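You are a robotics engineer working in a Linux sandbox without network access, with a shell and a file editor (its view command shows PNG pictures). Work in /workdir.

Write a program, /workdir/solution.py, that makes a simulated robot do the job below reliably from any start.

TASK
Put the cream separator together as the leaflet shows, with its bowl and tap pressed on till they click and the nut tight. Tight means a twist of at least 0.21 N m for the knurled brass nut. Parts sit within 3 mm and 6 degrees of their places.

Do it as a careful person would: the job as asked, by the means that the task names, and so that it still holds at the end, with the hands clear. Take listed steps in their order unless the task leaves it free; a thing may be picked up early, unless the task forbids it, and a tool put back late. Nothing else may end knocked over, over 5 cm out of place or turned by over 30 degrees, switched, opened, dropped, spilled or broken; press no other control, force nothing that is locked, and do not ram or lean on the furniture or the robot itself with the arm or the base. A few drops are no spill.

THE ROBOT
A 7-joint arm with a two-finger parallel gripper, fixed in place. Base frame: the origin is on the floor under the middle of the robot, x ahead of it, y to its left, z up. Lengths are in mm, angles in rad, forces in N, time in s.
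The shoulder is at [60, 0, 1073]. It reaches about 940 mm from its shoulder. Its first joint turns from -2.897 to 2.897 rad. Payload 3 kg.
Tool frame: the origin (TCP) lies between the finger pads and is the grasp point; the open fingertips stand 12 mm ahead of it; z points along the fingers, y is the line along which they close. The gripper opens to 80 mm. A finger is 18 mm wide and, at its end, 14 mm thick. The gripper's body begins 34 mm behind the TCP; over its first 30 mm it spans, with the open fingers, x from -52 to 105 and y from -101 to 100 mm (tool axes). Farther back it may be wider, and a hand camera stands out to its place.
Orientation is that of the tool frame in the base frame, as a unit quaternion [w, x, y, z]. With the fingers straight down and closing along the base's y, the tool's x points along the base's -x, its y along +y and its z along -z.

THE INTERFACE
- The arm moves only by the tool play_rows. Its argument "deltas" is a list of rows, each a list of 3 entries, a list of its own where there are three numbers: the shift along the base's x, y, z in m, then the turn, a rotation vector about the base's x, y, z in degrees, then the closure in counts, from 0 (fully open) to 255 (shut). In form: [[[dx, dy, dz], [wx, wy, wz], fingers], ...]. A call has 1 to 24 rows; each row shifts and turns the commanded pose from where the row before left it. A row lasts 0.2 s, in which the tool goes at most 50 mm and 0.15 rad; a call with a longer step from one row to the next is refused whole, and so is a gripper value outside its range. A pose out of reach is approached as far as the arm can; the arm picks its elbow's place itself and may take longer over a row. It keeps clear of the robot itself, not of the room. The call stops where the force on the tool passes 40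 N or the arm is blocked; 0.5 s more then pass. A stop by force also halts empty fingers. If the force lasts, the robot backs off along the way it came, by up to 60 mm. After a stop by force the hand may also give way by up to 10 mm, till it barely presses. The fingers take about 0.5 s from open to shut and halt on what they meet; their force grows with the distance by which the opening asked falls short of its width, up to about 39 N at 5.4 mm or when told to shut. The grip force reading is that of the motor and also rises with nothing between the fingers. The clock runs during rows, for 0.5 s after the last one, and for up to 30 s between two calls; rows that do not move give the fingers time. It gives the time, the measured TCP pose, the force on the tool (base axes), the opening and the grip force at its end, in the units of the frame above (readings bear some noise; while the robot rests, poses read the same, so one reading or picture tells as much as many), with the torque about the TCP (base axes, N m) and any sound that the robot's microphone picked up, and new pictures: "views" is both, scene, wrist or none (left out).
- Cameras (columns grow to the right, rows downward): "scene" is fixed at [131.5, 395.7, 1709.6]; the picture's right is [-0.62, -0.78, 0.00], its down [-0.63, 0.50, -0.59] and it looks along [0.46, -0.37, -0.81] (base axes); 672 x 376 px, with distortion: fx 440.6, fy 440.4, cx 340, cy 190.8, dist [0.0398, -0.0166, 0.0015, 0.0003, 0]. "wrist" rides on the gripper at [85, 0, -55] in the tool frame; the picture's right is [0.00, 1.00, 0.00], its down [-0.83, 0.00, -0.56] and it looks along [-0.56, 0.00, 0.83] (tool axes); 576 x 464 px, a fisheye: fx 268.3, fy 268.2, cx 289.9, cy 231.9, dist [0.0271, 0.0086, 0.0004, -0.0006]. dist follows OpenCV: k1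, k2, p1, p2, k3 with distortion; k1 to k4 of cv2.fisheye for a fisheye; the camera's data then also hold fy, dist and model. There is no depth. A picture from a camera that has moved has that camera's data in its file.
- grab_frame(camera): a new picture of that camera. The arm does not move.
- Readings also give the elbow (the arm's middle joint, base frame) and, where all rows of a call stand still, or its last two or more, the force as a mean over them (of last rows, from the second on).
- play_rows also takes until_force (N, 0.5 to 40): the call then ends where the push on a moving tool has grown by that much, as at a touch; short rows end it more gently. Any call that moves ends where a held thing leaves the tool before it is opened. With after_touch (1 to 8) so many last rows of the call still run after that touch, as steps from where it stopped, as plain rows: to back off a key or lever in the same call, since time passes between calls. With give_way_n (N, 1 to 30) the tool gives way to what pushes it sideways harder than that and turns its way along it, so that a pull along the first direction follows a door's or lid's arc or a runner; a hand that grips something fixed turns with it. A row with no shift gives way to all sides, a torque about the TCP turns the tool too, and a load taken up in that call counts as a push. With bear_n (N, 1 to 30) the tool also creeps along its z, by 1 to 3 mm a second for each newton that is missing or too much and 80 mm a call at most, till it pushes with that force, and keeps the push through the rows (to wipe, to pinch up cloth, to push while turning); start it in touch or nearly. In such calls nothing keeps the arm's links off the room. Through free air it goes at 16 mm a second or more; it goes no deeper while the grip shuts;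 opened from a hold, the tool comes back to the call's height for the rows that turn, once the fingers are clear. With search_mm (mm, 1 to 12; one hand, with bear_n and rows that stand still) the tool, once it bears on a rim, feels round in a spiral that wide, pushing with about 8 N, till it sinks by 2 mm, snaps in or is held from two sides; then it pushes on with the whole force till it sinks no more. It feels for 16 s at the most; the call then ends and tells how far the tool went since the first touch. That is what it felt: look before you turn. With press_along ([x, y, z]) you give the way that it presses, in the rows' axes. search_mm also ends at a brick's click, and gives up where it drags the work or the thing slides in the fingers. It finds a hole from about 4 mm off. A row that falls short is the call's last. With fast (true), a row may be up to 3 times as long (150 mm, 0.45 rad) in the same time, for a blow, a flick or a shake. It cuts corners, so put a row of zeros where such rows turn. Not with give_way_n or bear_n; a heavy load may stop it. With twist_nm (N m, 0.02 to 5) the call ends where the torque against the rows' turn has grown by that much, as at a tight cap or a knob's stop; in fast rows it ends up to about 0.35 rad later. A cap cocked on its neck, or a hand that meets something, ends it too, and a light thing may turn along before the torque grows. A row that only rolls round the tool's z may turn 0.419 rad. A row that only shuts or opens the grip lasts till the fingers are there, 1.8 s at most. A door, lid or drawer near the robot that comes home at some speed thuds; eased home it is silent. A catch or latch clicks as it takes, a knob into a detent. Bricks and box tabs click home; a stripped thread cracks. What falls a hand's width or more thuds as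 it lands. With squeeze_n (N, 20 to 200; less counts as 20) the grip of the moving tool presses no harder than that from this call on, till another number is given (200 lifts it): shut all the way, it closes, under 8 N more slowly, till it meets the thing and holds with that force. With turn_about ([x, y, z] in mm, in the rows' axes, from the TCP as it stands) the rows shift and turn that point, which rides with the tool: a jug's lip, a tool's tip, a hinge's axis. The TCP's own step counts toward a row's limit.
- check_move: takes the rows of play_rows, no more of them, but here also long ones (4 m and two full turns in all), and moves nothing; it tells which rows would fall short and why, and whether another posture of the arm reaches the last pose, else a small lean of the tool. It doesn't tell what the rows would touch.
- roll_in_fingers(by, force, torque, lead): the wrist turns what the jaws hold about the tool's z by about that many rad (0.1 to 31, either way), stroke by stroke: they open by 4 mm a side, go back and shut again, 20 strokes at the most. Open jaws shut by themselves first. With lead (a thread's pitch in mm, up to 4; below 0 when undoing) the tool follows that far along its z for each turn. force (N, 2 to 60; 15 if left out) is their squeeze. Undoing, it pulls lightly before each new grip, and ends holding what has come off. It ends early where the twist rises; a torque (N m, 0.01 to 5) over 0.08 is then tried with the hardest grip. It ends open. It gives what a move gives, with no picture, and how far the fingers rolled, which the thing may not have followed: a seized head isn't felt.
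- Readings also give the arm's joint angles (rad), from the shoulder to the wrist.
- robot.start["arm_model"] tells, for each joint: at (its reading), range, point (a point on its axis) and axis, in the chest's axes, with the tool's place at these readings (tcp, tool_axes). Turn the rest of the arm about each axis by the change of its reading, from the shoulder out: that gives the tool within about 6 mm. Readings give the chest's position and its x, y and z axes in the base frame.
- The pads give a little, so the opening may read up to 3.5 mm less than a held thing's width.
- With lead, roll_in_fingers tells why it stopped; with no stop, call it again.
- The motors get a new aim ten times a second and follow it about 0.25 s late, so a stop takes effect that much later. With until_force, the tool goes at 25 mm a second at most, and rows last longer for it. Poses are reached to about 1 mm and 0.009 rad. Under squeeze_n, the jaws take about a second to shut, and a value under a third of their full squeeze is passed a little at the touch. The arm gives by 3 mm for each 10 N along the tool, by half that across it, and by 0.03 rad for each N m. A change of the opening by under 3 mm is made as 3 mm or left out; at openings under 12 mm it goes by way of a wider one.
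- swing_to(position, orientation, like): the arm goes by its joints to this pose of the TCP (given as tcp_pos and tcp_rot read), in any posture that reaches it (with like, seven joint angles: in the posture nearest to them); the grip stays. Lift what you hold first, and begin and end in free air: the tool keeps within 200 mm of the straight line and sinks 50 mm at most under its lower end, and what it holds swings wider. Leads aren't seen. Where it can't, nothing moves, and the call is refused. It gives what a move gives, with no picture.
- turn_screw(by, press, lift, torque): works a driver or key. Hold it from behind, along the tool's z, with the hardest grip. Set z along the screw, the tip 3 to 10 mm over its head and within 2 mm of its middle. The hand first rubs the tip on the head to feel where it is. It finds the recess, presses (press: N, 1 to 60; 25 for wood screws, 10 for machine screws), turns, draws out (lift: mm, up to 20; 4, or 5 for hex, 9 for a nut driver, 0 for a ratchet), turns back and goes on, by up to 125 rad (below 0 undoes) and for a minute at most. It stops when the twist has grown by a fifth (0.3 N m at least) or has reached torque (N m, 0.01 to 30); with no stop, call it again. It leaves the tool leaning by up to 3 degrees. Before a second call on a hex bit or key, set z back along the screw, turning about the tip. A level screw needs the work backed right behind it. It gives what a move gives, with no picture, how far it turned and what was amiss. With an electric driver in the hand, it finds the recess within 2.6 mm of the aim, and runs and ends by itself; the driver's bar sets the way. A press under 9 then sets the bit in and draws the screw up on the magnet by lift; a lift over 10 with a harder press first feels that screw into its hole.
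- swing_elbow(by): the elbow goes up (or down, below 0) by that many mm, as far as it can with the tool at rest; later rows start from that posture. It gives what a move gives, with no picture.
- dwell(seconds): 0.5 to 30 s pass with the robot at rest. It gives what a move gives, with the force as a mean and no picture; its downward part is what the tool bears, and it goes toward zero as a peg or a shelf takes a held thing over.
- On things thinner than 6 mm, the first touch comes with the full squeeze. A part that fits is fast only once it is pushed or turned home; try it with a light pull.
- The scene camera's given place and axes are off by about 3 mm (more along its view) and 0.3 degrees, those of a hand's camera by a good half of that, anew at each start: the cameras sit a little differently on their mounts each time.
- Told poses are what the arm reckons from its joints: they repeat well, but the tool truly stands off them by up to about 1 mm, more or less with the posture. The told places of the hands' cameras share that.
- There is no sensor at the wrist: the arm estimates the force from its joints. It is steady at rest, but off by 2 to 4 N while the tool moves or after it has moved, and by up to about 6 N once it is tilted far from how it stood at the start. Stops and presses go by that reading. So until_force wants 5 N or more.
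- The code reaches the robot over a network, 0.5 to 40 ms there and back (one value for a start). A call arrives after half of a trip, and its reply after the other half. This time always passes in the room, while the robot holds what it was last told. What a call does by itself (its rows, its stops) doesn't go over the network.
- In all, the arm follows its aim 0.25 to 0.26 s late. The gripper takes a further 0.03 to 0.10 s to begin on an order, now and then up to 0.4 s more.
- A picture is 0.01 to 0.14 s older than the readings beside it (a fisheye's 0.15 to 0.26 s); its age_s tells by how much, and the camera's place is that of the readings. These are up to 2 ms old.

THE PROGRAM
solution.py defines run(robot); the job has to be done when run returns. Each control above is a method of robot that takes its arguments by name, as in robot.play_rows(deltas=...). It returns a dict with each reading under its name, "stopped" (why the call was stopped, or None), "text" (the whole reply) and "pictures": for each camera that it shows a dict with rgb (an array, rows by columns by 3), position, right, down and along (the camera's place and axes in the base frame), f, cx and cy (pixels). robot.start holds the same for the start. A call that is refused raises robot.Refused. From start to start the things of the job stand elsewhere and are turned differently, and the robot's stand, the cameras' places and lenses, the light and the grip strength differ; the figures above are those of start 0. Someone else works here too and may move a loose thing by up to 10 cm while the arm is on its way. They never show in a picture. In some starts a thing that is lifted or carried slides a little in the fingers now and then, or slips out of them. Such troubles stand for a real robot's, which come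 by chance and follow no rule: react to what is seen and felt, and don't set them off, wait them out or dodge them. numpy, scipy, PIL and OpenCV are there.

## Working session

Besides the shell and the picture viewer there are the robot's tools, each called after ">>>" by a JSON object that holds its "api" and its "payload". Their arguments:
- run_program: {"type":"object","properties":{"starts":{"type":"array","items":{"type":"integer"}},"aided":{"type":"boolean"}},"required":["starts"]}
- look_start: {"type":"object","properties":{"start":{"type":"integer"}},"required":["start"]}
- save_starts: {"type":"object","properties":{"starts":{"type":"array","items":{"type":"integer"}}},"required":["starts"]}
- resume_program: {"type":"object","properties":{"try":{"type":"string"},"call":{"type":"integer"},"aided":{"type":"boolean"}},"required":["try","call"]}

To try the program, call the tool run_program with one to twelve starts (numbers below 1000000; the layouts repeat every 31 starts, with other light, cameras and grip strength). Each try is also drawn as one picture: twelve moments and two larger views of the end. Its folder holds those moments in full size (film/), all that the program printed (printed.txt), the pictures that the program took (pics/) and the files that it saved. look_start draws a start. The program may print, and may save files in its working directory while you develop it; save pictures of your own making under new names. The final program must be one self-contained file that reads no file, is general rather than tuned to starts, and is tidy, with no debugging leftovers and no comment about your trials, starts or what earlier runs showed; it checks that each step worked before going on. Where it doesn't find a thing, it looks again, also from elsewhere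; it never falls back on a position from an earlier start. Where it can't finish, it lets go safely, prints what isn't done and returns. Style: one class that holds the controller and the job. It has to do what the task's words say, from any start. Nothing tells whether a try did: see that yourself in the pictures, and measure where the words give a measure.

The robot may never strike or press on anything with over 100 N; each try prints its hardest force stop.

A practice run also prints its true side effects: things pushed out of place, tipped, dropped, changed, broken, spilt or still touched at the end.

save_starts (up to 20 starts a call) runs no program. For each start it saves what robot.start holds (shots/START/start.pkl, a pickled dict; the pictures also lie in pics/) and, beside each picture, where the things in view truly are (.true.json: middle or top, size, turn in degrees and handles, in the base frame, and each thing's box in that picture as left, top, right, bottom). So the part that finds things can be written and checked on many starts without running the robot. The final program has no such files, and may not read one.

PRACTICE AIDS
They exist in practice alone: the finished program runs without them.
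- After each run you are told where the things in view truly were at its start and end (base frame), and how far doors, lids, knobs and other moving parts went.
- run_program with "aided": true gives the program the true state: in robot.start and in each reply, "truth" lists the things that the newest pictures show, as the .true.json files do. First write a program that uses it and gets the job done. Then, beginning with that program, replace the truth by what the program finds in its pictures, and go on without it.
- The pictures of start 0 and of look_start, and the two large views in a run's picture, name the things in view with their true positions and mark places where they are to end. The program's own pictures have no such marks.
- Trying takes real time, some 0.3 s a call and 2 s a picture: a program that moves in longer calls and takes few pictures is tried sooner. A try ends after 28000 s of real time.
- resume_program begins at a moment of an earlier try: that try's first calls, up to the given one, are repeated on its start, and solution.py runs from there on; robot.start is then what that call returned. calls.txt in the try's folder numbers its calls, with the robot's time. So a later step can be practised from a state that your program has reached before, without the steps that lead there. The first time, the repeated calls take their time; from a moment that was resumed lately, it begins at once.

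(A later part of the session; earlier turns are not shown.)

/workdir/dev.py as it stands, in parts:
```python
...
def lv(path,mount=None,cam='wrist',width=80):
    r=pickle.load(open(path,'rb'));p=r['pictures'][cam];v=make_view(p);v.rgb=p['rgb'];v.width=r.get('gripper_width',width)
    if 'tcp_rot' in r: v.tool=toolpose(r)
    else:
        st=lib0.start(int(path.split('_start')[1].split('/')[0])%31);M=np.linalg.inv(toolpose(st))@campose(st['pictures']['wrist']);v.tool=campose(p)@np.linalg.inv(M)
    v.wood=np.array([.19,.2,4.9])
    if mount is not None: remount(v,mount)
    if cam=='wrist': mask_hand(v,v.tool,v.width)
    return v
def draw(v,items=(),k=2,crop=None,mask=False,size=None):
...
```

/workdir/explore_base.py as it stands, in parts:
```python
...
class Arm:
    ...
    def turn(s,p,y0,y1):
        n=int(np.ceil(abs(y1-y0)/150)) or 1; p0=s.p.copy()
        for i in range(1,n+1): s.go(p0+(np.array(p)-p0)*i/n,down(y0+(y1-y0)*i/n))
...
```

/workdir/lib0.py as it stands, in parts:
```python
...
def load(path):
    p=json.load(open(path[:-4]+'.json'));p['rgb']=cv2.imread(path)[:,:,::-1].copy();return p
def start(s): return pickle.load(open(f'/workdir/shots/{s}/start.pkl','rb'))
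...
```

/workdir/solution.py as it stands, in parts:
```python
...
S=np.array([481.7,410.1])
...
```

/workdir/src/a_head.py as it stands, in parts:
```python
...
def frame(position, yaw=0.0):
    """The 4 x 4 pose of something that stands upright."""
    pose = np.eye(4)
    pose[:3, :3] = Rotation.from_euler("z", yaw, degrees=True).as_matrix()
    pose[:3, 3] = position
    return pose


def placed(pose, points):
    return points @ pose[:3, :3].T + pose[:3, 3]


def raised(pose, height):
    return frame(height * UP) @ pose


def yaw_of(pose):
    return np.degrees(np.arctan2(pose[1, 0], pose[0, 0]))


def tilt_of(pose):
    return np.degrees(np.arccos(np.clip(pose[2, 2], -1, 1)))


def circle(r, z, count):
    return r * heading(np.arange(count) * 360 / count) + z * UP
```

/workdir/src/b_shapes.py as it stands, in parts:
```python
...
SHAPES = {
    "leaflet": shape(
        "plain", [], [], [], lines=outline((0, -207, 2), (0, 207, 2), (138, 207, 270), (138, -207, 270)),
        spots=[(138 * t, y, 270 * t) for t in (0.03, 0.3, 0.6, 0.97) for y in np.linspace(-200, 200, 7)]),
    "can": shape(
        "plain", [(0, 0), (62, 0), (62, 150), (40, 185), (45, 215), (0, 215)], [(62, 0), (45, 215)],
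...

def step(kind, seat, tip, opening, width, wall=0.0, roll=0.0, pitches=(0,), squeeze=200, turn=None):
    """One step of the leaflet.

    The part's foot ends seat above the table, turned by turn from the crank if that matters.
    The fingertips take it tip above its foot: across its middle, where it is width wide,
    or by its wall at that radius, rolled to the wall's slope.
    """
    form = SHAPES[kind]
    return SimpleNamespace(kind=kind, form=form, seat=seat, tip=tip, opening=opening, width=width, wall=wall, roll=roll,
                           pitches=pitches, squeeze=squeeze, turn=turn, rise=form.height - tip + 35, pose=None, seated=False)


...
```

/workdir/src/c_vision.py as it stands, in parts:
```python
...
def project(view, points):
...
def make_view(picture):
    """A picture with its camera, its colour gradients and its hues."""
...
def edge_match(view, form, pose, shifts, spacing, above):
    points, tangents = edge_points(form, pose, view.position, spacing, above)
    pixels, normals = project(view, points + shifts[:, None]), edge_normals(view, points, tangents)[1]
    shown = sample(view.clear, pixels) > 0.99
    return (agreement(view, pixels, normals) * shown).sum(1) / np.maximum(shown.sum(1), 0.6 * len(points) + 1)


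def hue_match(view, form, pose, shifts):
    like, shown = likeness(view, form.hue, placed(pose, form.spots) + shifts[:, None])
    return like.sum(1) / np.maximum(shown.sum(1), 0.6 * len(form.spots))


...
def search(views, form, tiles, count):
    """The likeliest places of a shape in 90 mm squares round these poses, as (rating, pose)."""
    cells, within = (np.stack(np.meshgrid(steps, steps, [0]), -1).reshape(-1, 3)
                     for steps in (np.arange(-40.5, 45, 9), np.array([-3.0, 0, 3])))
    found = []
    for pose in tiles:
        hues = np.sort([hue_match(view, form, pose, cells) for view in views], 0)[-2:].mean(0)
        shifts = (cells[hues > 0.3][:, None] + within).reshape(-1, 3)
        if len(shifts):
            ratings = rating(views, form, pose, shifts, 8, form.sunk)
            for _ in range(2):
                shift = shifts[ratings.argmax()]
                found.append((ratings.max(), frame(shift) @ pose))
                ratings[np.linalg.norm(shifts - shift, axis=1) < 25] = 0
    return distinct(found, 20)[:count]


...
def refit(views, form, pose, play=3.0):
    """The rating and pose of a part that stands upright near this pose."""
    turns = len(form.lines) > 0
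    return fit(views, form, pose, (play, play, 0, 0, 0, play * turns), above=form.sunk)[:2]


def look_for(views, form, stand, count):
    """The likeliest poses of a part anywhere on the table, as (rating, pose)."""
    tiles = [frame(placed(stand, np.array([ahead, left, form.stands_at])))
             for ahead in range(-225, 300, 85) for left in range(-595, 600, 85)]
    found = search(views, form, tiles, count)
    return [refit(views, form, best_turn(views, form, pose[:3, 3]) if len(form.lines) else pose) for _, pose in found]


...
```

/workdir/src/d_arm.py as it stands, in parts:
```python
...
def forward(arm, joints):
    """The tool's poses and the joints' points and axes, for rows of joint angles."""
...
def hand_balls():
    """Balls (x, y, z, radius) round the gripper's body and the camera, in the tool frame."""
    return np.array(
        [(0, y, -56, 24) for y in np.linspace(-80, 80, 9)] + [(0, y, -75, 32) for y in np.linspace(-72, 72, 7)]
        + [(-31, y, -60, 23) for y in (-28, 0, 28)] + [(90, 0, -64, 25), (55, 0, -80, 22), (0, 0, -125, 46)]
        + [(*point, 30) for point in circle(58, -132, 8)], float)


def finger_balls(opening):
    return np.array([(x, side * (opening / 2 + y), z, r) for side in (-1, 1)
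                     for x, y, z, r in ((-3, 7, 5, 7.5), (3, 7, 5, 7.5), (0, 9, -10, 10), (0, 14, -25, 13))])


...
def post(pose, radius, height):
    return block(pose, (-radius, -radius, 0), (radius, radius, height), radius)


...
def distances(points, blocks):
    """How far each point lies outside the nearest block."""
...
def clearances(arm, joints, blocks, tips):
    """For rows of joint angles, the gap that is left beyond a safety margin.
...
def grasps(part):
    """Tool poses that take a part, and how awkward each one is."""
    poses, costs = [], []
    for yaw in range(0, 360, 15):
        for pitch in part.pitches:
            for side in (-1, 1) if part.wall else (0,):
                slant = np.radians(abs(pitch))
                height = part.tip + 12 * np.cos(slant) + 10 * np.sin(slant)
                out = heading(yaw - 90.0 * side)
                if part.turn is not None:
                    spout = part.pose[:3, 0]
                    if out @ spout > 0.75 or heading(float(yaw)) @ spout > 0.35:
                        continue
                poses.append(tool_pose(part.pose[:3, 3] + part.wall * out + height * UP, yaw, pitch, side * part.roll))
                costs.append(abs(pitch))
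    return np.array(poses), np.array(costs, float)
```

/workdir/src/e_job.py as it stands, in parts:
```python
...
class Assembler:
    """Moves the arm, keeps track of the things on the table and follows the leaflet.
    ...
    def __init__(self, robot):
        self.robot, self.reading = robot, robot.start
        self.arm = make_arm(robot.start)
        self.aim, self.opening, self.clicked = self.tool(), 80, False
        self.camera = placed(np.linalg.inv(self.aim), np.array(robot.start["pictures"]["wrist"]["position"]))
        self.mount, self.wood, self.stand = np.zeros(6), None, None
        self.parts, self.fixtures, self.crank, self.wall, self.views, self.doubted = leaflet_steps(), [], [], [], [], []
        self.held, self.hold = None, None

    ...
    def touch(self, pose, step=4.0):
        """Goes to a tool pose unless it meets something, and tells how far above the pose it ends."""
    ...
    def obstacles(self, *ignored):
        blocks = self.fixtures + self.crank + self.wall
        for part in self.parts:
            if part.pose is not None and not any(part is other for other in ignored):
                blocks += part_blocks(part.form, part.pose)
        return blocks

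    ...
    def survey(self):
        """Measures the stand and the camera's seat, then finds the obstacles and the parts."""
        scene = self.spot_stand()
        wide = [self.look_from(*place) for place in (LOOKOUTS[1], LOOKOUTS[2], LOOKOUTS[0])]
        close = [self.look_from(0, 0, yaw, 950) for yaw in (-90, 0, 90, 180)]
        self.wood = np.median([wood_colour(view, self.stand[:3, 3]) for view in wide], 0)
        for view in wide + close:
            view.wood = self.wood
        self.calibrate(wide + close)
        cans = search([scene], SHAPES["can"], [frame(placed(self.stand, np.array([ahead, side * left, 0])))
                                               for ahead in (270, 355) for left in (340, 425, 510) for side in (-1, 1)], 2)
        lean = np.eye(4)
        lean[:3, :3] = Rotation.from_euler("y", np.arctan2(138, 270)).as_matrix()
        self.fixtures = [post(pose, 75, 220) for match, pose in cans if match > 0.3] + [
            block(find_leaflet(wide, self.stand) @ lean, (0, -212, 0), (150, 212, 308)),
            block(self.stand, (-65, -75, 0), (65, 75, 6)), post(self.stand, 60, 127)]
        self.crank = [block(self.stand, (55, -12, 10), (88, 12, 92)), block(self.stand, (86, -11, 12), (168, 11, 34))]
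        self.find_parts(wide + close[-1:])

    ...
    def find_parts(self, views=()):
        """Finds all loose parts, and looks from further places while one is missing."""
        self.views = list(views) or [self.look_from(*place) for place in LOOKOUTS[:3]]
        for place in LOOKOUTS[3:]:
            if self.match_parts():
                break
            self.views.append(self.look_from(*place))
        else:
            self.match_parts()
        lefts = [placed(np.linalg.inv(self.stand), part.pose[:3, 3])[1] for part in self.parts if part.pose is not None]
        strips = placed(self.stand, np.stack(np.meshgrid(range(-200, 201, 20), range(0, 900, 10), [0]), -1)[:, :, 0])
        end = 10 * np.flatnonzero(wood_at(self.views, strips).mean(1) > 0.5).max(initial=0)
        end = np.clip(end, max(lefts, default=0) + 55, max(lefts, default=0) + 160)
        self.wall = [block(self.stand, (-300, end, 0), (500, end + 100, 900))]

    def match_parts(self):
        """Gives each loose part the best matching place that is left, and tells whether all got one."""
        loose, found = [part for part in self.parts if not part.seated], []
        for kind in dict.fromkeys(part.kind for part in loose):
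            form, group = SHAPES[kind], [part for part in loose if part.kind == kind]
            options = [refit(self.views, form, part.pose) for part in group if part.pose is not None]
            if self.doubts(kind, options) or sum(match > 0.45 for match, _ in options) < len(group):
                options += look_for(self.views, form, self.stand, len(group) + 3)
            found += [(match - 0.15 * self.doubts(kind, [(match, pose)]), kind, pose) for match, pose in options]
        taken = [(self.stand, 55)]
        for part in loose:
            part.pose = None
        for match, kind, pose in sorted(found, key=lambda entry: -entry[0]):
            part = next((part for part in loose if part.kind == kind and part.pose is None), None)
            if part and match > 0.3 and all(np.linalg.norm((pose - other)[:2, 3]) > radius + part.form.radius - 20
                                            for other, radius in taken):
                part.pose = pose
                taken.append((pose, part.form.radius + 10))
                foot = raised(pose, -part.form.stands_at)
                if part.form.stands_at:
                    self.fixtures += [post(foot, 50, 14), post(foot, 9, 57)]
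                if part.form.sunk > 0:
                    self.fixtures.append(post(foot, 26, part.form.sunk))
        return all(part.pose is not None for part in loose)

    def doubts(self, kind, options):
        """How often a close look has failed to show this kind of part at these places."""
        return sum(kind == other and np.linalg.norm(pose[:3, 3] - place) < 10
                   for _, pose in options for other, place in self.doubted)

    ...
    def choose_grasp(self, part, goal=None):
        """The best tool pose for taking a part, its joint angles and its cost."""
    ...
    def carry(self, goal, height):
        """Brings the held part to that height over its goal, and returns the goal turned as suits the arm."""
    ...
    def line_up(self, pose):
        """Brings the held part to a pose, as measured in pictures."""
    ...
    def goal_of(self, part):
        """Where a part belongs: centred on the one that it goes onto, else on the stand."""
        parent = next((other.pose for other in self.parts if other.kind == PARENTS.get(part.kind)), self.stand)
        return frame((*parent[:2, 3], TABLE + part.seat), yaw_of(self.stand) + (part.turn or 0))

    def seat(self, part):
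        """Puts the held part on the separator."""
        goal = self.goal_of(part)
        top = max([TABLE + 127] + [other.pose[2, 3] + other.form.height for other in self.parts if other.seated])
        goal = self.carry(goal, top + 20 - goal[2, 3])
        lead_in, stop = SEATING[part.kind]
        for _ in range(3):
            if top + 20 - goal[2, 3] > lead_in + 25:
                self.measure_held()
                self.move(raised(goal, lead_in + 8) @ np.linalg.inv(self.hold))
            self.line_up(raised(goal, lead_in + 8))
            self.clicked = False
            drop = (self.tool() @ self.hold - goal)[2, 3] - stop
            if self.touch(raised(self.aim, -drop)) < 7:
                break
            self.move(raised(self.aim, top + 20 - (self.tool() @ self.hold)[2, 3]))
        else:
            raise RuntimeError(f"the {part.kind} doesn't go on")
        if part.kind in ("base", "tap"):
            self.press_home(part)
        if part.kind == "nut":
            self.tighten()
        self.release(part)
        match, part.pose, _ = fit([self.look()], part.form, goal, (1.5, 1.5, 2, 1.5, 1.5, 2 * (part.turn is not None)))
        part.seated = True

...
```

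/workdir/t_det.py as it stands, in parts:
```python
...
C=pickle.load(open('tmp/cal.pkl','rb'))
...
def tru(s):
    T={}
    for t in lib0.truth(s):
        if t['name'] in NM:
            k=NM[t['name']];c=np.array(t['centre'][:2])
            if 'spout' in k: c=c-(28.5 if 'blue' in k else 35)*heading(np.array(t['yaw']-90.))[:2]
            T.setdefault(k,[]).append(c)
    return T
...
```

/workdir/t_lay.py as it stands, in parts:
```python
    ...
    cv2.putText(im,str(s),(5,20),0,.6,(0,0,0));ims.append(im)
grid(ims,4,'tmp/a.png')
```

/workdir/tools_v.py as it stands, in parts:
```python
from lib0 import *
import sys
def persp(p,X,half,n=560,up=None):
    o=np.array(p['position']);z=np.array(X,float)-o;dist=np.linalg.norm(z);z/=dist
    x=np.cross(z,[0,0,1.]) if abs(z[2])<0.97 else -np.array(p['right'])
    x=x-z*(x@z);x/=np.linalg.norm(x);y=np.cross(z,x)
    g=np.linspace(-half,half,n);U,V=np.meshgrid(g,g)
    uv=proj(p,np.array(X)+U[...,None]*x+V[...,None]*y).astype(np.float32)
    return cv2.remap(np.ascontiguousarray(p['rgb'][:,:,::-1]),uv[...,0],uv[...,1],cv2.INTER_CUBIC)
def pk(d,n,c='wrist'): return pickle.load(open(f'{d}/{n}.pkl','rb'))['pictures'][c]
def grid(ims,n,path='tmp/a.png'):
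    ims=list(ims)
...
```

```bash
cd /workdir; python3 - <<'E'
s=open('/workdir/src/b_shapes.py').read()
s=s[:s.index('def step(')]+'''def step(kind, seat, entry, tip, opening, width, lowest=None, on=None, turn=None, wall=0.0, roll=0.0, slant=0, squeeze=200):
    """One step of the leaflet; heights are those of the part's foot above the table.

    The part is lined up at entry with the one that it goes on (else with the stand), is
    lowered as far as lowest and ends at seat, turned by turn from the crank if that matters.
    The fingertips take it tip above its foot, pitched by up to slant: across its middle, where
    it is width wide, or by its wall at that radius, rolled to the wall's slope.
    """
    form = SHAPES[kind]
    return SimpleNamespace(
        kind=kind, form=form, seat=seat, entry=entry, lowest=seat - 3 if lowest is None else lowest, on=on, turn=turn,
        tip=tip, opening=opening, width=width, wall=wall, roll=roll, slant=slant, squeeze=squeeze,
        rise=form.height - tip + 35, pose=None, seated=False)


def leaflet_steps():
    disc = dict(entry=186, tip=-6, opening=74, width=57.5, lowest=141, on="base", squeeze=20)
    return [
        step("base", seat=104.5, entry=126, tip=48, opening=40, width=15.5, slant=36),
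        *(step("white disc", seat=111.4 + 3.9 * i, **disc) for i in range(5)),
        step("red disc", seat=131, **disc),
        step("hood", seat=109.4, entry=186, tip=47.5, opening=50, width=29, on="base", slant=36),
        step("nut", seat=167.4, entry=186, tip=1.5, opening=46, width=26, lowest=172, on="base", slant=36),
        step("blue spout", seat=121.7, entry=140, tip=22.5, opening=12, width=2, turn=125, wall=59.5),
        step("yellow spout", seat=142.2, entry=168, tip=18.5, opening=12, width=2, turn=-125, wall=59.5),
        step("chamber", seat=162.1, entry=188, tip=23.4, opening=66, width=57.5),
        step("float", seat=184, entry=204, tip=11, opening=32, width=11, on="chamber", slant=36),
        step("tank", seat=202, entry=220, tip=60.5, opening=30, width=3, wall=93.5, roll=6),
        step("tap", seat=211.8, entry=236, tip=86, opening=44, width=21, on="tank", slant=36),
    ]


# Places to survey the table from: degrees round from the stand, mm short of it, and the hand's turn.
LOOKOUTS = [(32, 120, 0), (-30, 100, 0), (0, 150, 0), (0, 0, 180), (25, 0, 150), (-25, 0, -100), (50, 100, 30)]
'''
open('/workdir/src/b_shapes.py','w').write(s)
s=open('/workdir/src/d_arm.py').read()
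s=s.replace("for pitch in part.pitches:","for pitch in range(-part.slant, part.slant + 1, 12):")
open('/workdir/src/d_arm.py','w').write(s)
s=open('/workdir/src/e_job.py').read()
s=s.replace("(LOOKOUTS[1], LOOKOUTS[2], LOOKOUTS[0])","LOOKOUTS[:3]").replace("PARENTS.get(part.kind)","part.on")
a=s.index("        goal = self.carry(goal, top + 20");b=s.index('        else:\n            raise RuntimeError(f"the {part.kind} doesn')
s=s[:a]+'''        goal = self.carry(goal, max(top + 20, TABLE + part.entry) - goal[2, 3])
        entry = raised(goal, part.entry - part.seat)
        for _ in range(3):
            self.touch(entry @ np.linalg.inv(self.hold), 8)
            self.line_up(entry)
            self.clicked = False
            if self.touch(raised(self.aim, part.lowest - part.entry)) < 7:
                break
'''+s[b:]
open('/workdir/src/e_job.py','w').write(s)
E
cat > t_plan.py <<'E'
from t_det import *
from types import SimpleNamespace as NS
def offline(s):
    st=lib0.start(s);A=Assembler(NS(start=st));names=iter(('sur_1','sur_2','sur_0','cal_1','cal_2','cal_3','cal_4','cal_0','leaf_0','cal_0','cal_0','cal_0'))
    def lf(*a):
        v=lv('runs/010_start%d/%s.pkl'%(s,next(names)),A.mount);v.wood=A.wood;return v
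    A.look_from=lf;A.survey();return A
if __name__=='__main__':
  for s in map(int,sys.argv[1:]):
    t=time.time();A=offline(s);T=tru(s);del A.look_from;pickle.dump({k:v for k,v in vars(A).items() if k not in('views','robot')},open('tmp/A%d.pkl'%s,'wb'))
    e=[-1 if p.pose is None else round(min(np.linalg.norm(p.pose[:2,3]-c) for c in T.get(p.kind,[np.zeros(2)]))) for p in A.parts]
    print(s,(A.stand[:2,3]-C[s][0][:2,3]).round(1),round(yaw_of(A.stand),1),e,len(T['white disc']),len(A.views),round(time.time()-t),flush=True)
E
(python3 t_plan.py 0 1 2 3 4 5 > tmp/o1 2>&1 & python3 t_plan.py 6 7 9 10 11 12 > tmp/o2 2>&1; wait); cat tmp/o1 tmp/o2
```

```text
0 [ 0. -0.] -0.0 [2, 1, 1, 1, 0, 0, 1, 1, 1, 2, 1, 1, 1, 1, 1] 5 4 30
1 [-0. -0.] 45.0 [1, 1, 1, 0, 1, 1, 1, 2, 2, 2, 3, 1, 1, 1, 1] 5 4 23
2 [0. 0.] 45.0 [2, 1, 1, 1, 1, 1, 1, 2, 383, 2, 2, 1, 1, 2, 1] 5 4 27
3 [0. 0.] 44.7 [-1, 1, 1, 1, 0, 1, 0, 0, 1, 2, 1, 1, 1, 1, 1] 5 8 49
4 [0. 0.] 44.8 [1, 1, 1, 1, 1, 1, 1, 1, 2, 1, 2, 1, 0, 1, 1] 5 5 29
5 [0. 0.] 45.1 [1, 1, 1, 1, 0, 1, 1, 2, 1, 2, 1, 1, 1, 0, 1] 5 4 31
6 [-0.  0.] -0.1 [1, 1, 0, 0, 0, 0, 1, 2, 1, 2, 1, 1, 1, 1, 1] 5 4 22
7 [ 0. -0.] 45.0 [3, 1, 2, 2, 1, 2, 1, 2, 2, 2, 2, 2, 1, 1, 2] 5 5 24
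9 [ 0. -0.] 45.0 [2, 1, 2, 2, 2, 1, 2, 1, 2, 1, 2, 1, 0, 1, 1] 5 4 21
10 [ 0. -0.] 45.1 [2, 2, 2, 1, 1, 1, 1, 1, 1, 2, 1, 1, 1, 1, 1] 5 5 22
11 [-0. -0.] 45.1 [1, 1, 1, 1, 1, 1, 1, 1, 1, 2, 0, 1, 2, 1, 2] 5 4 25
12 [0. 0.] 45.0 [1, 1, 0, 0, 393, 582, 0, 0, 1, 2, 1, 0, 0, 0, 0] 5 4 28
```

```bash
cd /workdir; cat > t_dbg.py <<'E'
from t_det import *
ims=[]
for s,k in ((2,'nut'),(12,'white disc'),(3,'base')):
    A=pickle.load(open('tmp/A%d.pkl'%s,'rb'));V=[lv('runs/010_start%d/%s.pkl'%(s,n),A['mount']) for n in ('sur_1','sur_2','sur_0','cal_4')]
    for v in V: v.wood=A['wood']
    F=SHAPES[k];it=[(p.form,p.pose) for p in A['parts'] if p.kind==k and p.pose is not None]
    for c in tru(s)[k]:
        r,p=refit(V,F,frame((*c,TABLE+F.stands_at)));print(s,k,'true',round(r,2),[(round(float(edge_match(v,F,p,np.zeros((1,3)),3,-1)[0]),2),round(float(hue_match(v,F,p,np.zeros((1,3)))[0]),2)) for v in V])
    for _,p in it: print('  found',p[:2,3].round(),[(round(float(edge_match(v,F,p,np.zeros((1,3)),3,-1)[0]),2),round(float(hue_match(v,F,p,np.zeros((1,3)))[0]),2)) for v in V])
    ims+=[draw(V[i],it,k=.8) for i in (0,2,3)]
grid(ims,3,'tmp/a.png')
E
python3 t_dbg.py
```

```text
2 nut true 0.81 [(0.84, 1.0), (0.48, 0.56), (0.79, 1.0), (0.24, 0.5)]
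  found [591.  -7.] [(0.0, 0.0), (0.34, 0.83), (0.36, 0.84), (0.26, 0.25)]
12 white disc true 0.81 [(0.85, 0.87), (0.0, 0.0), (0.77, 0.76), (0.66, 0.59)]
12 white disc true 0.78 [(0.78, 0.97), (0.0, 0.0), (0.77, 0.73), (0.7, 0.67)]
12 white disc true 0.82 [(0.8, 1.0), (0.0, 0.0), (0.84, 0.88), (0.74, 0.72)]
12 white disc true 0.74 [(0.75, 0.81), (0.0, 0.0), (0.73, 0.72), (0.67, 0.57)]
12 white disc true 0.75 [(0.84, 0.96), (0.0, 0.0), (0.66, 0.74), (0.73, 0.5)]
  found [122. 477.] [(0.79, 1.0), (0.0, 0.0), (0.84, 0.88), (0.74, 0.72)]
  found [ 64. 548.] [(0.78, 0.97), (0.0, 0.0), (0.77, 0.73), (0.7, 0.67)]
  found [135. 607.] [(0.84, 0.96), (0.0, 0.0), (0.66, 0.74), (0.73, 0.5)]
  found [513. 714.] [(0.56, 0.72), (0.32, 0.69), (0.57, 0.62), (0.0, 0.0)]
  found [713. 534.] [(0.3, 1.0), (0.39, 1.0), (0.15, 0.37), (0.0, 0.0)]
3 base true 0.71 [(0.7, 0.7), (-0.03, 0.25), (0.42, 0.59), (0.71, 0.6)]
```

View /workdir/tmp/a.png

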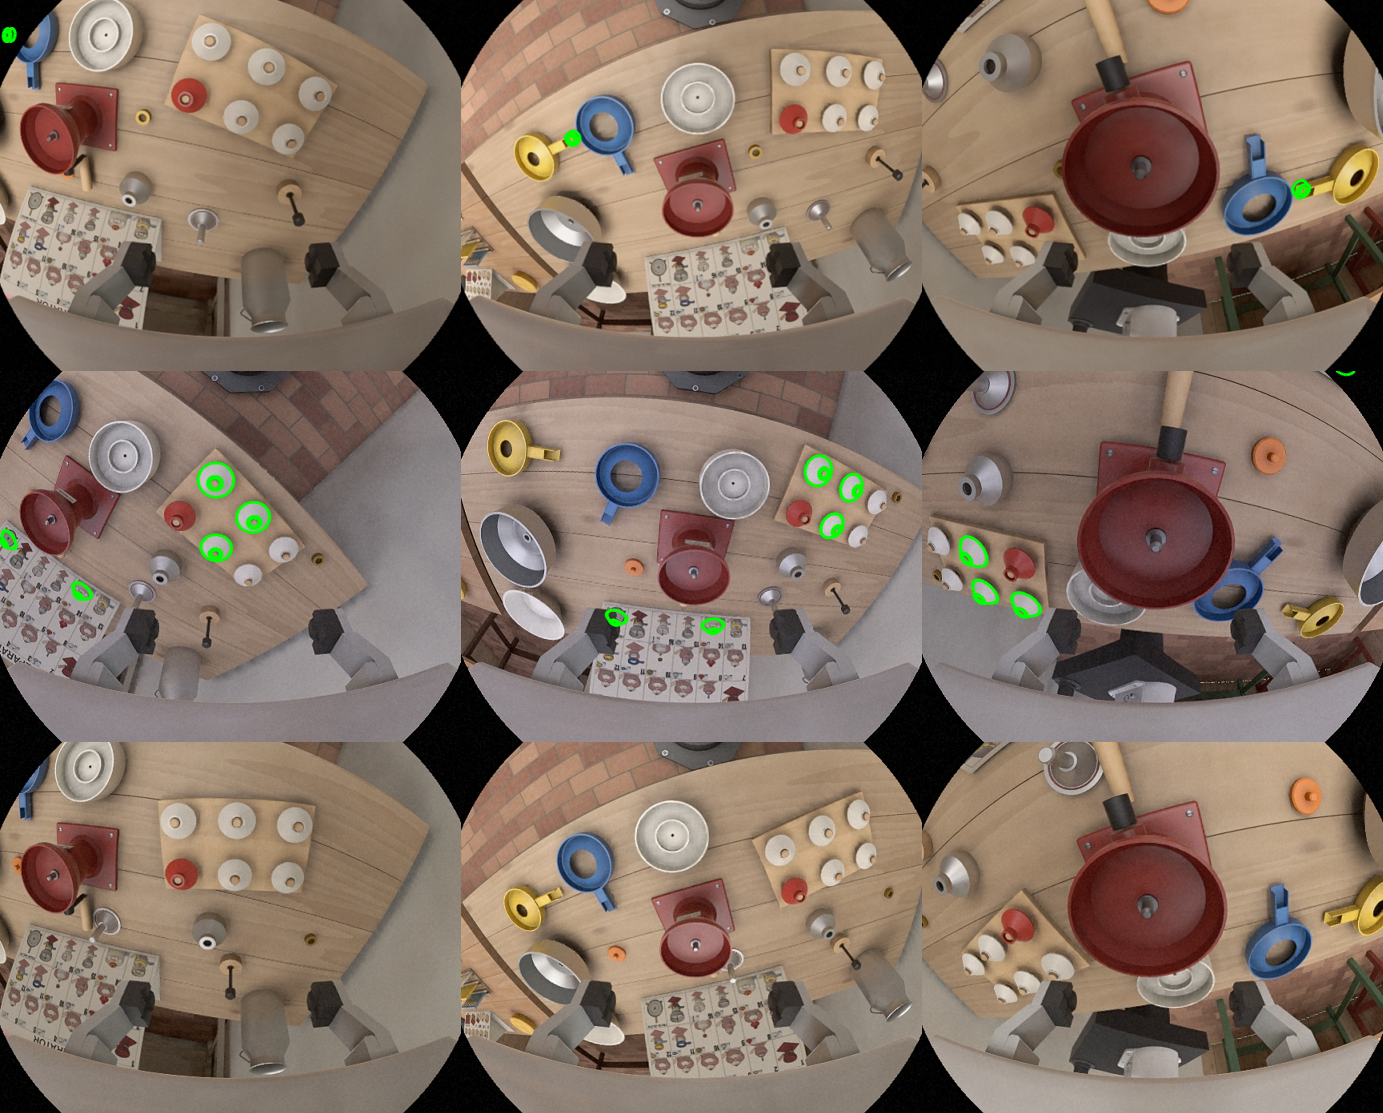

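```bash
cd /workdir; python3 - <<'E'
s=open('/workdir/src/c_vision.py').read()
s=s.replace('''        hues = np.sort([hue_match(view, form, pose, cells) for view in views], 0)[-2:].mean(0)
        shifts = (cells[hues > 0.3][:, None] + within).reshape(-1, 3)
''','''        hues = np.sort([hue_match(view, form, pose, cells @ pose[:3, :3].T) for view in views], 0)[-2:].mean(0)
        shifts = (cells[hues > 0.3][:, None] + within).reshape(-1, 3) @ pose[:3, :3].T
''')
s=s.replace('''def look_for(views, form, stand, count):
    """The likeliest poses of a part anywhere on the table, as (rating, pose)."""
    tiles = [frame(placed(stand, np.array([ahead, left, form.stands_at])))
             for ahead in range(-225, 300, 85) for left in range(-595, 600, 85)]
''','''def look_for(views, form, stand, count):
    """The likeliest poses of a part anywhere on the table, as (rating, pose)."""
    tiles = [stand @ frame((ahead, left, form.stands_at)) for ahead in range(-230, 300, 90) for left in range(-630, 631, 90)]
''')
open('/workdir/src/c_vision.py','w').write(s)
s=open('/workdir/src/e_job.py').read()
s=s.replace('''[frame(placed(self.stand, np.array([ahead, side * left, 0])))
                                               for ahead in (270, 355) for left in (340, 425, 510) for side in (-1, 1)], 2)''','''[self.stand @ frame((ahead, side * left, 0))
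                                               for ahead in (270, 360) for left in (370, 460, 550) for side in (-1, 1)], 1)''')
s=s.replace('''            found += [(match - 0.15 * self.doubts(kind, [(match, pose)]), kind, pose) for match, pose in options]
''','''            found += [(match - 0.15 * self.doubts(kind, [(match, pose)]), kind, pose) for match, pose in options
                      if distances(pose[:3, 3] + 5 * UP, self.fixtures) > 0]
''')
s=s.replace('''                    self.fixtures += [post(foot, 50, 14), post(foot, 9, 57)]''','''                    self.holders += [post(foot, 50, 14), post(foot, 9, 57)]''').replace("self.fixtures.append(post(foot, 26","self.holders.append(post(foot, 26")
s=s.replace('''        self.parts, self.fixtures, self.crank, self.wall, self.views, self.doubted = leaflet_steps(), [], [], [], [], []
''','''        self.parts, self.views, self.doubted = leaflet_steps(), [], []
        self.fixtures, self.holders, self.crank, self.wall = [], [], [], []
''').replace("self.fixtures + self.crank","self.fixtures + self.holders + self.crank")
open('/workdir/src/e_job.py','w').write(s)
E
(python3 t_plan.py 0 1 2 3 4 5 > tmp/o1 2>&1 & python3 t_plan.py 6 7 9 10 11 12 > tmp/o2 2>&1; wait); cat tmp/o1 tmp/o2
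cat > t_plan2.py <<'E'
from dev import *
from types import SimpleNamespace as NS
for s in map(int,sys.argv[1:]):
    A=Assembler(NS(start=lib0.start(s)));vars(A).update(pickle.load(open('tmp/A%d.pkl'%s,'rb')));line='';t=time.time()
    for p in A.parts:
        g=A.goal_of(p)
        if p.pose is not None:
            T,q,c=A.choose_grasp(p,g)
            if c>25 or tilt_of(T)<170: line+=' | %s c%.0f tilt%.0f sw%.1f r%.0f gap%.0f'%(p.kind,c,180-tilt_of(T),q[2],np.hypot(T[0,3]-60,T[1,3]),clearances(A.arm,q[None],A.obstacles(p),finger_balls(p.opening))[0])
        p.pose=g;p.seated=True
    print(s,round(time.time()-t),line,flush=True)
E
(python3 t_plan2.py 0 1 2 3 4 5 > tmp/o1 2>&1 & python3 t_plan2.py 6 7 9 10 11 12 > tmp/o2 2>&1; wait); cat tmp/o1 tmp/o2
```

```text
0 [ 0. -0.] -0.0 [2, 1, 1, 1, 0, 0, 1, 1, 2, 2, 1, 1, 1, 1, 1] 5 4 26
1 [-0. -0.] 45.0 [1, 1, 1, 0, 1, 1, 1, 2, 2, 2, 3, 1, 1, 1, 1] 5 4 28
2 [0. 0.] 45.0 [2, 1, 1, 1, 1, 1, 1, 2, 1, 2, 2, 1, 1, 2, 1] 5 4 32
3 [0. 0.] 44.7 [1, 1, 1, 0, 1, 0, 1, 1, 1, 2, 2, 1, 1, 1, 1] 5 4 28
4 [0. 0.] 44.8 [2, 1, 1, 1, 1, 1, 1, 1, 1, 1, 2, 1, 0, 1, 1] 5 4 29
5 [0. 0.] 45.1 [1, 1, 1, 1, 0, 1, 1, 2, 1, 2, 1, 1, 1, 0, 1] 5 4 30
6 [-0.  0.] -0.1 [1, 1, 0, 0, 0, 0, 1, 2, 1, 2, 1, 1, 1, 1, 1] 5 4 30
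7 [ 0. -0.] 45.0 [5, 1, 1, 2, 2, 2, 1, 2, 2, 2, 2, 2, 1, 1, 2] 5 4 31
9 [ 0. -0.] 45.0 [2, 1, 2, 2, 2, 1, 2, 1, 2, 1, 2, 1, 0, 1, 1] 5 4 33
10 [ 0. -0.] 45.1 [2, 2, 1, 2, 1, 1, 1, 1, 1, 2, 1, 1, 1, 1, 1] 5 4 26
11 [-0. -0.] 45.1 [1, 1, 1, 1, 1, 1, 1, 1, 1, 2, 0, 1, 1, 1, 1] 5 4 30
12 [0. 0.] 45.0 [1, 1, 0, 0, 0, 0, 0, 0, 1, 2, 1, 0, 0, 0, 1] 5 4 31
0 2  | nut c17 tilt12 sw0.0 r782 gap14 | float c31 tilt12 sw1.0 r755 gap13 | tap c12 tilt12 sw0.0 r808 gap65
1 2  | nut c33 tilt12 sw0.0 r831 gap10 | float c56 tilt24 sw0.0 r806 gap3
2 3  | nut c18 tilt12 sw-0.5 r518 gap16 | float c30 tilt24 sw0.0 r720 gap11
3 3  | float c25 tilt0 sw-1.0 r696 gap4
4 3  | chamber c1126 tilt0 sw0.0 r451 gap-4 | float c16 tilt12 sw0.0 r715 gap13
5 2  | base c25 tilt12 sw0.0 r836 gap42 | nut c24 tilt12 sw-0.5 r710 gap9 | float c30 tilt12 sw1.0 r639 gap8
6 3  | blue spout c26 tilt0 sw0.0 r418 gap30 | chamber c1262 tilt0 sw0.0 r406 gap-10
7 2  | base c72 tilt36 sw0.0 r890 gap3 | nut c30 tilt12 sw0.0 r735 gap7 | float c1153 tilt24 sw-1.0 r768 gap-4
9 2  | hood c13 tilt12 sw0.0 r584 gap17 | nut c45 tilt24 sw0.0 r842 gap4 | float c31 tilt24 sw0.0 r727 gap10
10 3  | nut c1049 tilt12 sw0.0 r781 gap-0 | float c28 tilt24 sw0.0 r766 gap14
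11 2  | nut c13 tilt12 sw0.0 r798 gap28 | float c1484 tilt36 sw0.5 r836 gap-17 | tap c41 tilt36 sw0.0 r884 gap66
12 3  | chamber c1141 tilt0 sw0.0 r467 gap-5 | float c29 tilt24 sw0.0 r676 gap15 | tap c19 tilt12 sw0.0 r828 gap65
```

```bash
cd /workdir; cat > t_plan3.py <<'E'
from dev import *
from types import SimpleNamespace as NS
def why(A,q,blocks,tips):
    tools, points, axes = forward(A.arm, q[None])
    links = np.array([(260, 0, 60), (320, 0, 60), (384, 0, 60), (60, 85, 40), (120, 85, 40), (180, 85, 40),(0, 85, 55), (0, 0, 58)])
    carried = np.vstack([hand_balls() + (0, 0, 0, 6), tips])
    c = np.concatenate([points[:, 4:5] - links[:, :1] * axes[:, 4:5] + links[:, 1:2] * axes[:, 5:6], points[:, 6:],carried[:, :3] @ tools[:, :3, :3].transpose(0, 2, 1) + tools[:, None, :3, 3]], 1)[0]
    r = np.r_[links[:, 2] + 12, 62, carried[:, 3]];names=[str(l) for l in links]+['j7']+[str(x.round()) for x in carried]
    D=np.array([distances(c,[b])-r for b in blocks]);o=[]
    for j in np.argsort(D.min(1))[:3]: o.append('%.0f %s half%s'%(D[j].min(),names[D[j].argmin()],blocks[j].half.round()))
    return o
if __name__=='__main__':
  for s,k in ((4,'chamber'),(6,'chamber'),(12,'chamber'),(7,'float'),(11,'float'),(10,'nut'),(7,'base'),(1,'float')):
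    A=Assembler(NS(start=lib0.start(s)));vars(A).update(pickle.load(open('tmp/A%d.pkl'%s,'rb')))
    for p in A.parts:
        g=A.goal_of(p)
        if p.kind==k:
            T,q,c=A.choose_grasp(p,g);print(s,k,(np.linalg.inv(A.stand)@p.pose)[:2,3].round(),why(A,q,A.obstacles(p),finger_balls(p.opening)));break
        p.pose=g;p.seated=True
E
python3 t_plan3.py; ls runs/009_start8/film
```

```text
4 chamber [-149.  106.] ['-4 [ -58.    0. -132.   36.] half[58. 12. 13.]', '30 [ -58.    0. -132.   36.] half[60. 60. 13.]', '33 [ -58.    0. -132.   36.] half[60. 60. 13.]']
6 chamber [-141.   86.] ['-10 [ -41.   41. -132.   36.] half[58. 12. 13.]', '15 [ -41.   41. -132.   36.] half[60. 60. 13.]', '18 [ -41.   41. -132.   36.] half[60. 60. 13.]']
12 chamber [-142.   49.] ['-5 [ -41.   41. -132.   36.] half[58. 12. 13.]', '1 [ -58.    0. -132.   36.] half[60. 60. 13.]', '6 [ -58.    0. -132.   36.] half[60. 60. 13.]']
7 float [  60. -118.] ['-4 [ -58.    0. -132.   36.] half[98. 98. 46.]', '-3 [ 0 85 55] half[60. 60. 23.]', '7 [ 90.   0. -64.  31.] half[60. 60. 64.]']
11 float [ 104. -165.] ['-17 [ 0  0 58] half[65. 12. 13.]', '-14 [ 0 85 55] half[60. 60. 23.]', '8 [  0. -72. -75.  38.] half[98. 98. 46.]']
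10 nut [162. 429.] ['-0 [  41.  -41. -132.   36.] half[11. 11. 54.]', '12 [ -41.   41. -132.   36.] half[ 75.  75. 110.]', '28 [  0. -80. -56.  30.] half[26. 26. 11.]']
7 base [181. 252.] ['3 [  0.  72. -75.  38.] half[11. 11. 54.]', '22 [ 90.   0. -64.  31.] half[35. 35. 29.]', '30 [ 90.   0. -64.  31.] half[26. 26. 11.]']
1 float [151.  39.] ['3 [ 0  0 58] half[60. 60. 23.]', '4 [  0. -80. -56.  30.] half[60. 60. 64.]', '6 [  0.  80. -56.  30.] half[ 75. 212. 154.]']
00_0s.png
01_11s.png
02_26s.png
03_38s.png
04_50s.png
05_65s.png
06_77s.png
07_93s.png
08_103s.png
09_112s.png
10_133s.png
11_145s.png
```

View /workdir/runs/009_start8/film.png

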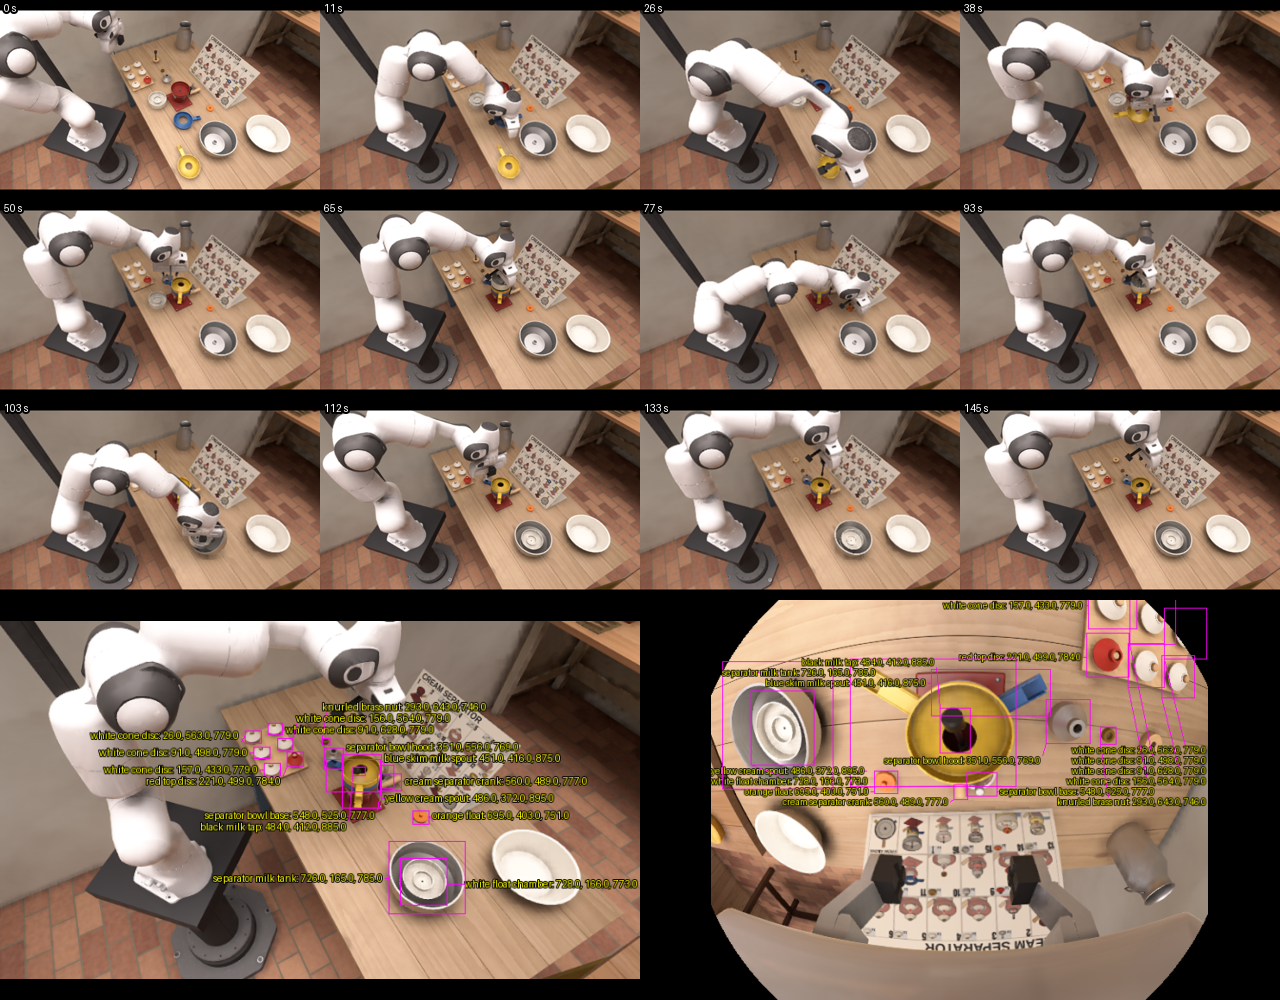

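```bash
cd /workdir; cat > t_ball.py <<'E'
from dev import *
ims=[]
for d,n in (('009','blue'),('009','yellow'),('009','cham'),('009','float'),('009','tank'),('011','tank')):
    w=lv('runs/%s_start8/%s_h.pkl'%(d,n));S=lv('runs/%s_start8/%s_hs.pkl'%(d,n),cam='wrist' if 0 else 'scene') if 0 else None
    p=pickle.load(open('runs/%s_start8/%s_hs.pkl'%(d,n),'rb'))['pictures']['scene'];S=make_view(p);S.rgb=p['rgb'];T=w.tool
    c=placed(T,np.array([0,0,-100.]));h=75;size=450;im=draw(S,crop=(c,h),size=size);o=np.round(project(S,c)-h);k=size/(2*h)
    f=lambda P:((project(S,placed(T,np.array(P,float)))-o+.5)*k-.5).astype(int)
    for r,z,col in((44,-110,(0,255,0)),(88,-130,(255,0,0))):
        for u in f(circle(r,z,48)): cv2.circle(im,tuple(map(int,u)),1,col,-1)
    for P,t in(((88,0,-130),'+x'),((-88,0,-130),'-x'),((0,88,-130),'+y'),((0,-88,-130),'-y'),((0,0,0),'T')): cv2.putText(im,t,tuple(map(int,f([P])[0])),0,.5,(0,0,255),2)
    ims.append(im)
grid(ims,3,'tmp/a.png')
E
python3 t_ball.py
```

```text
(no output)
```

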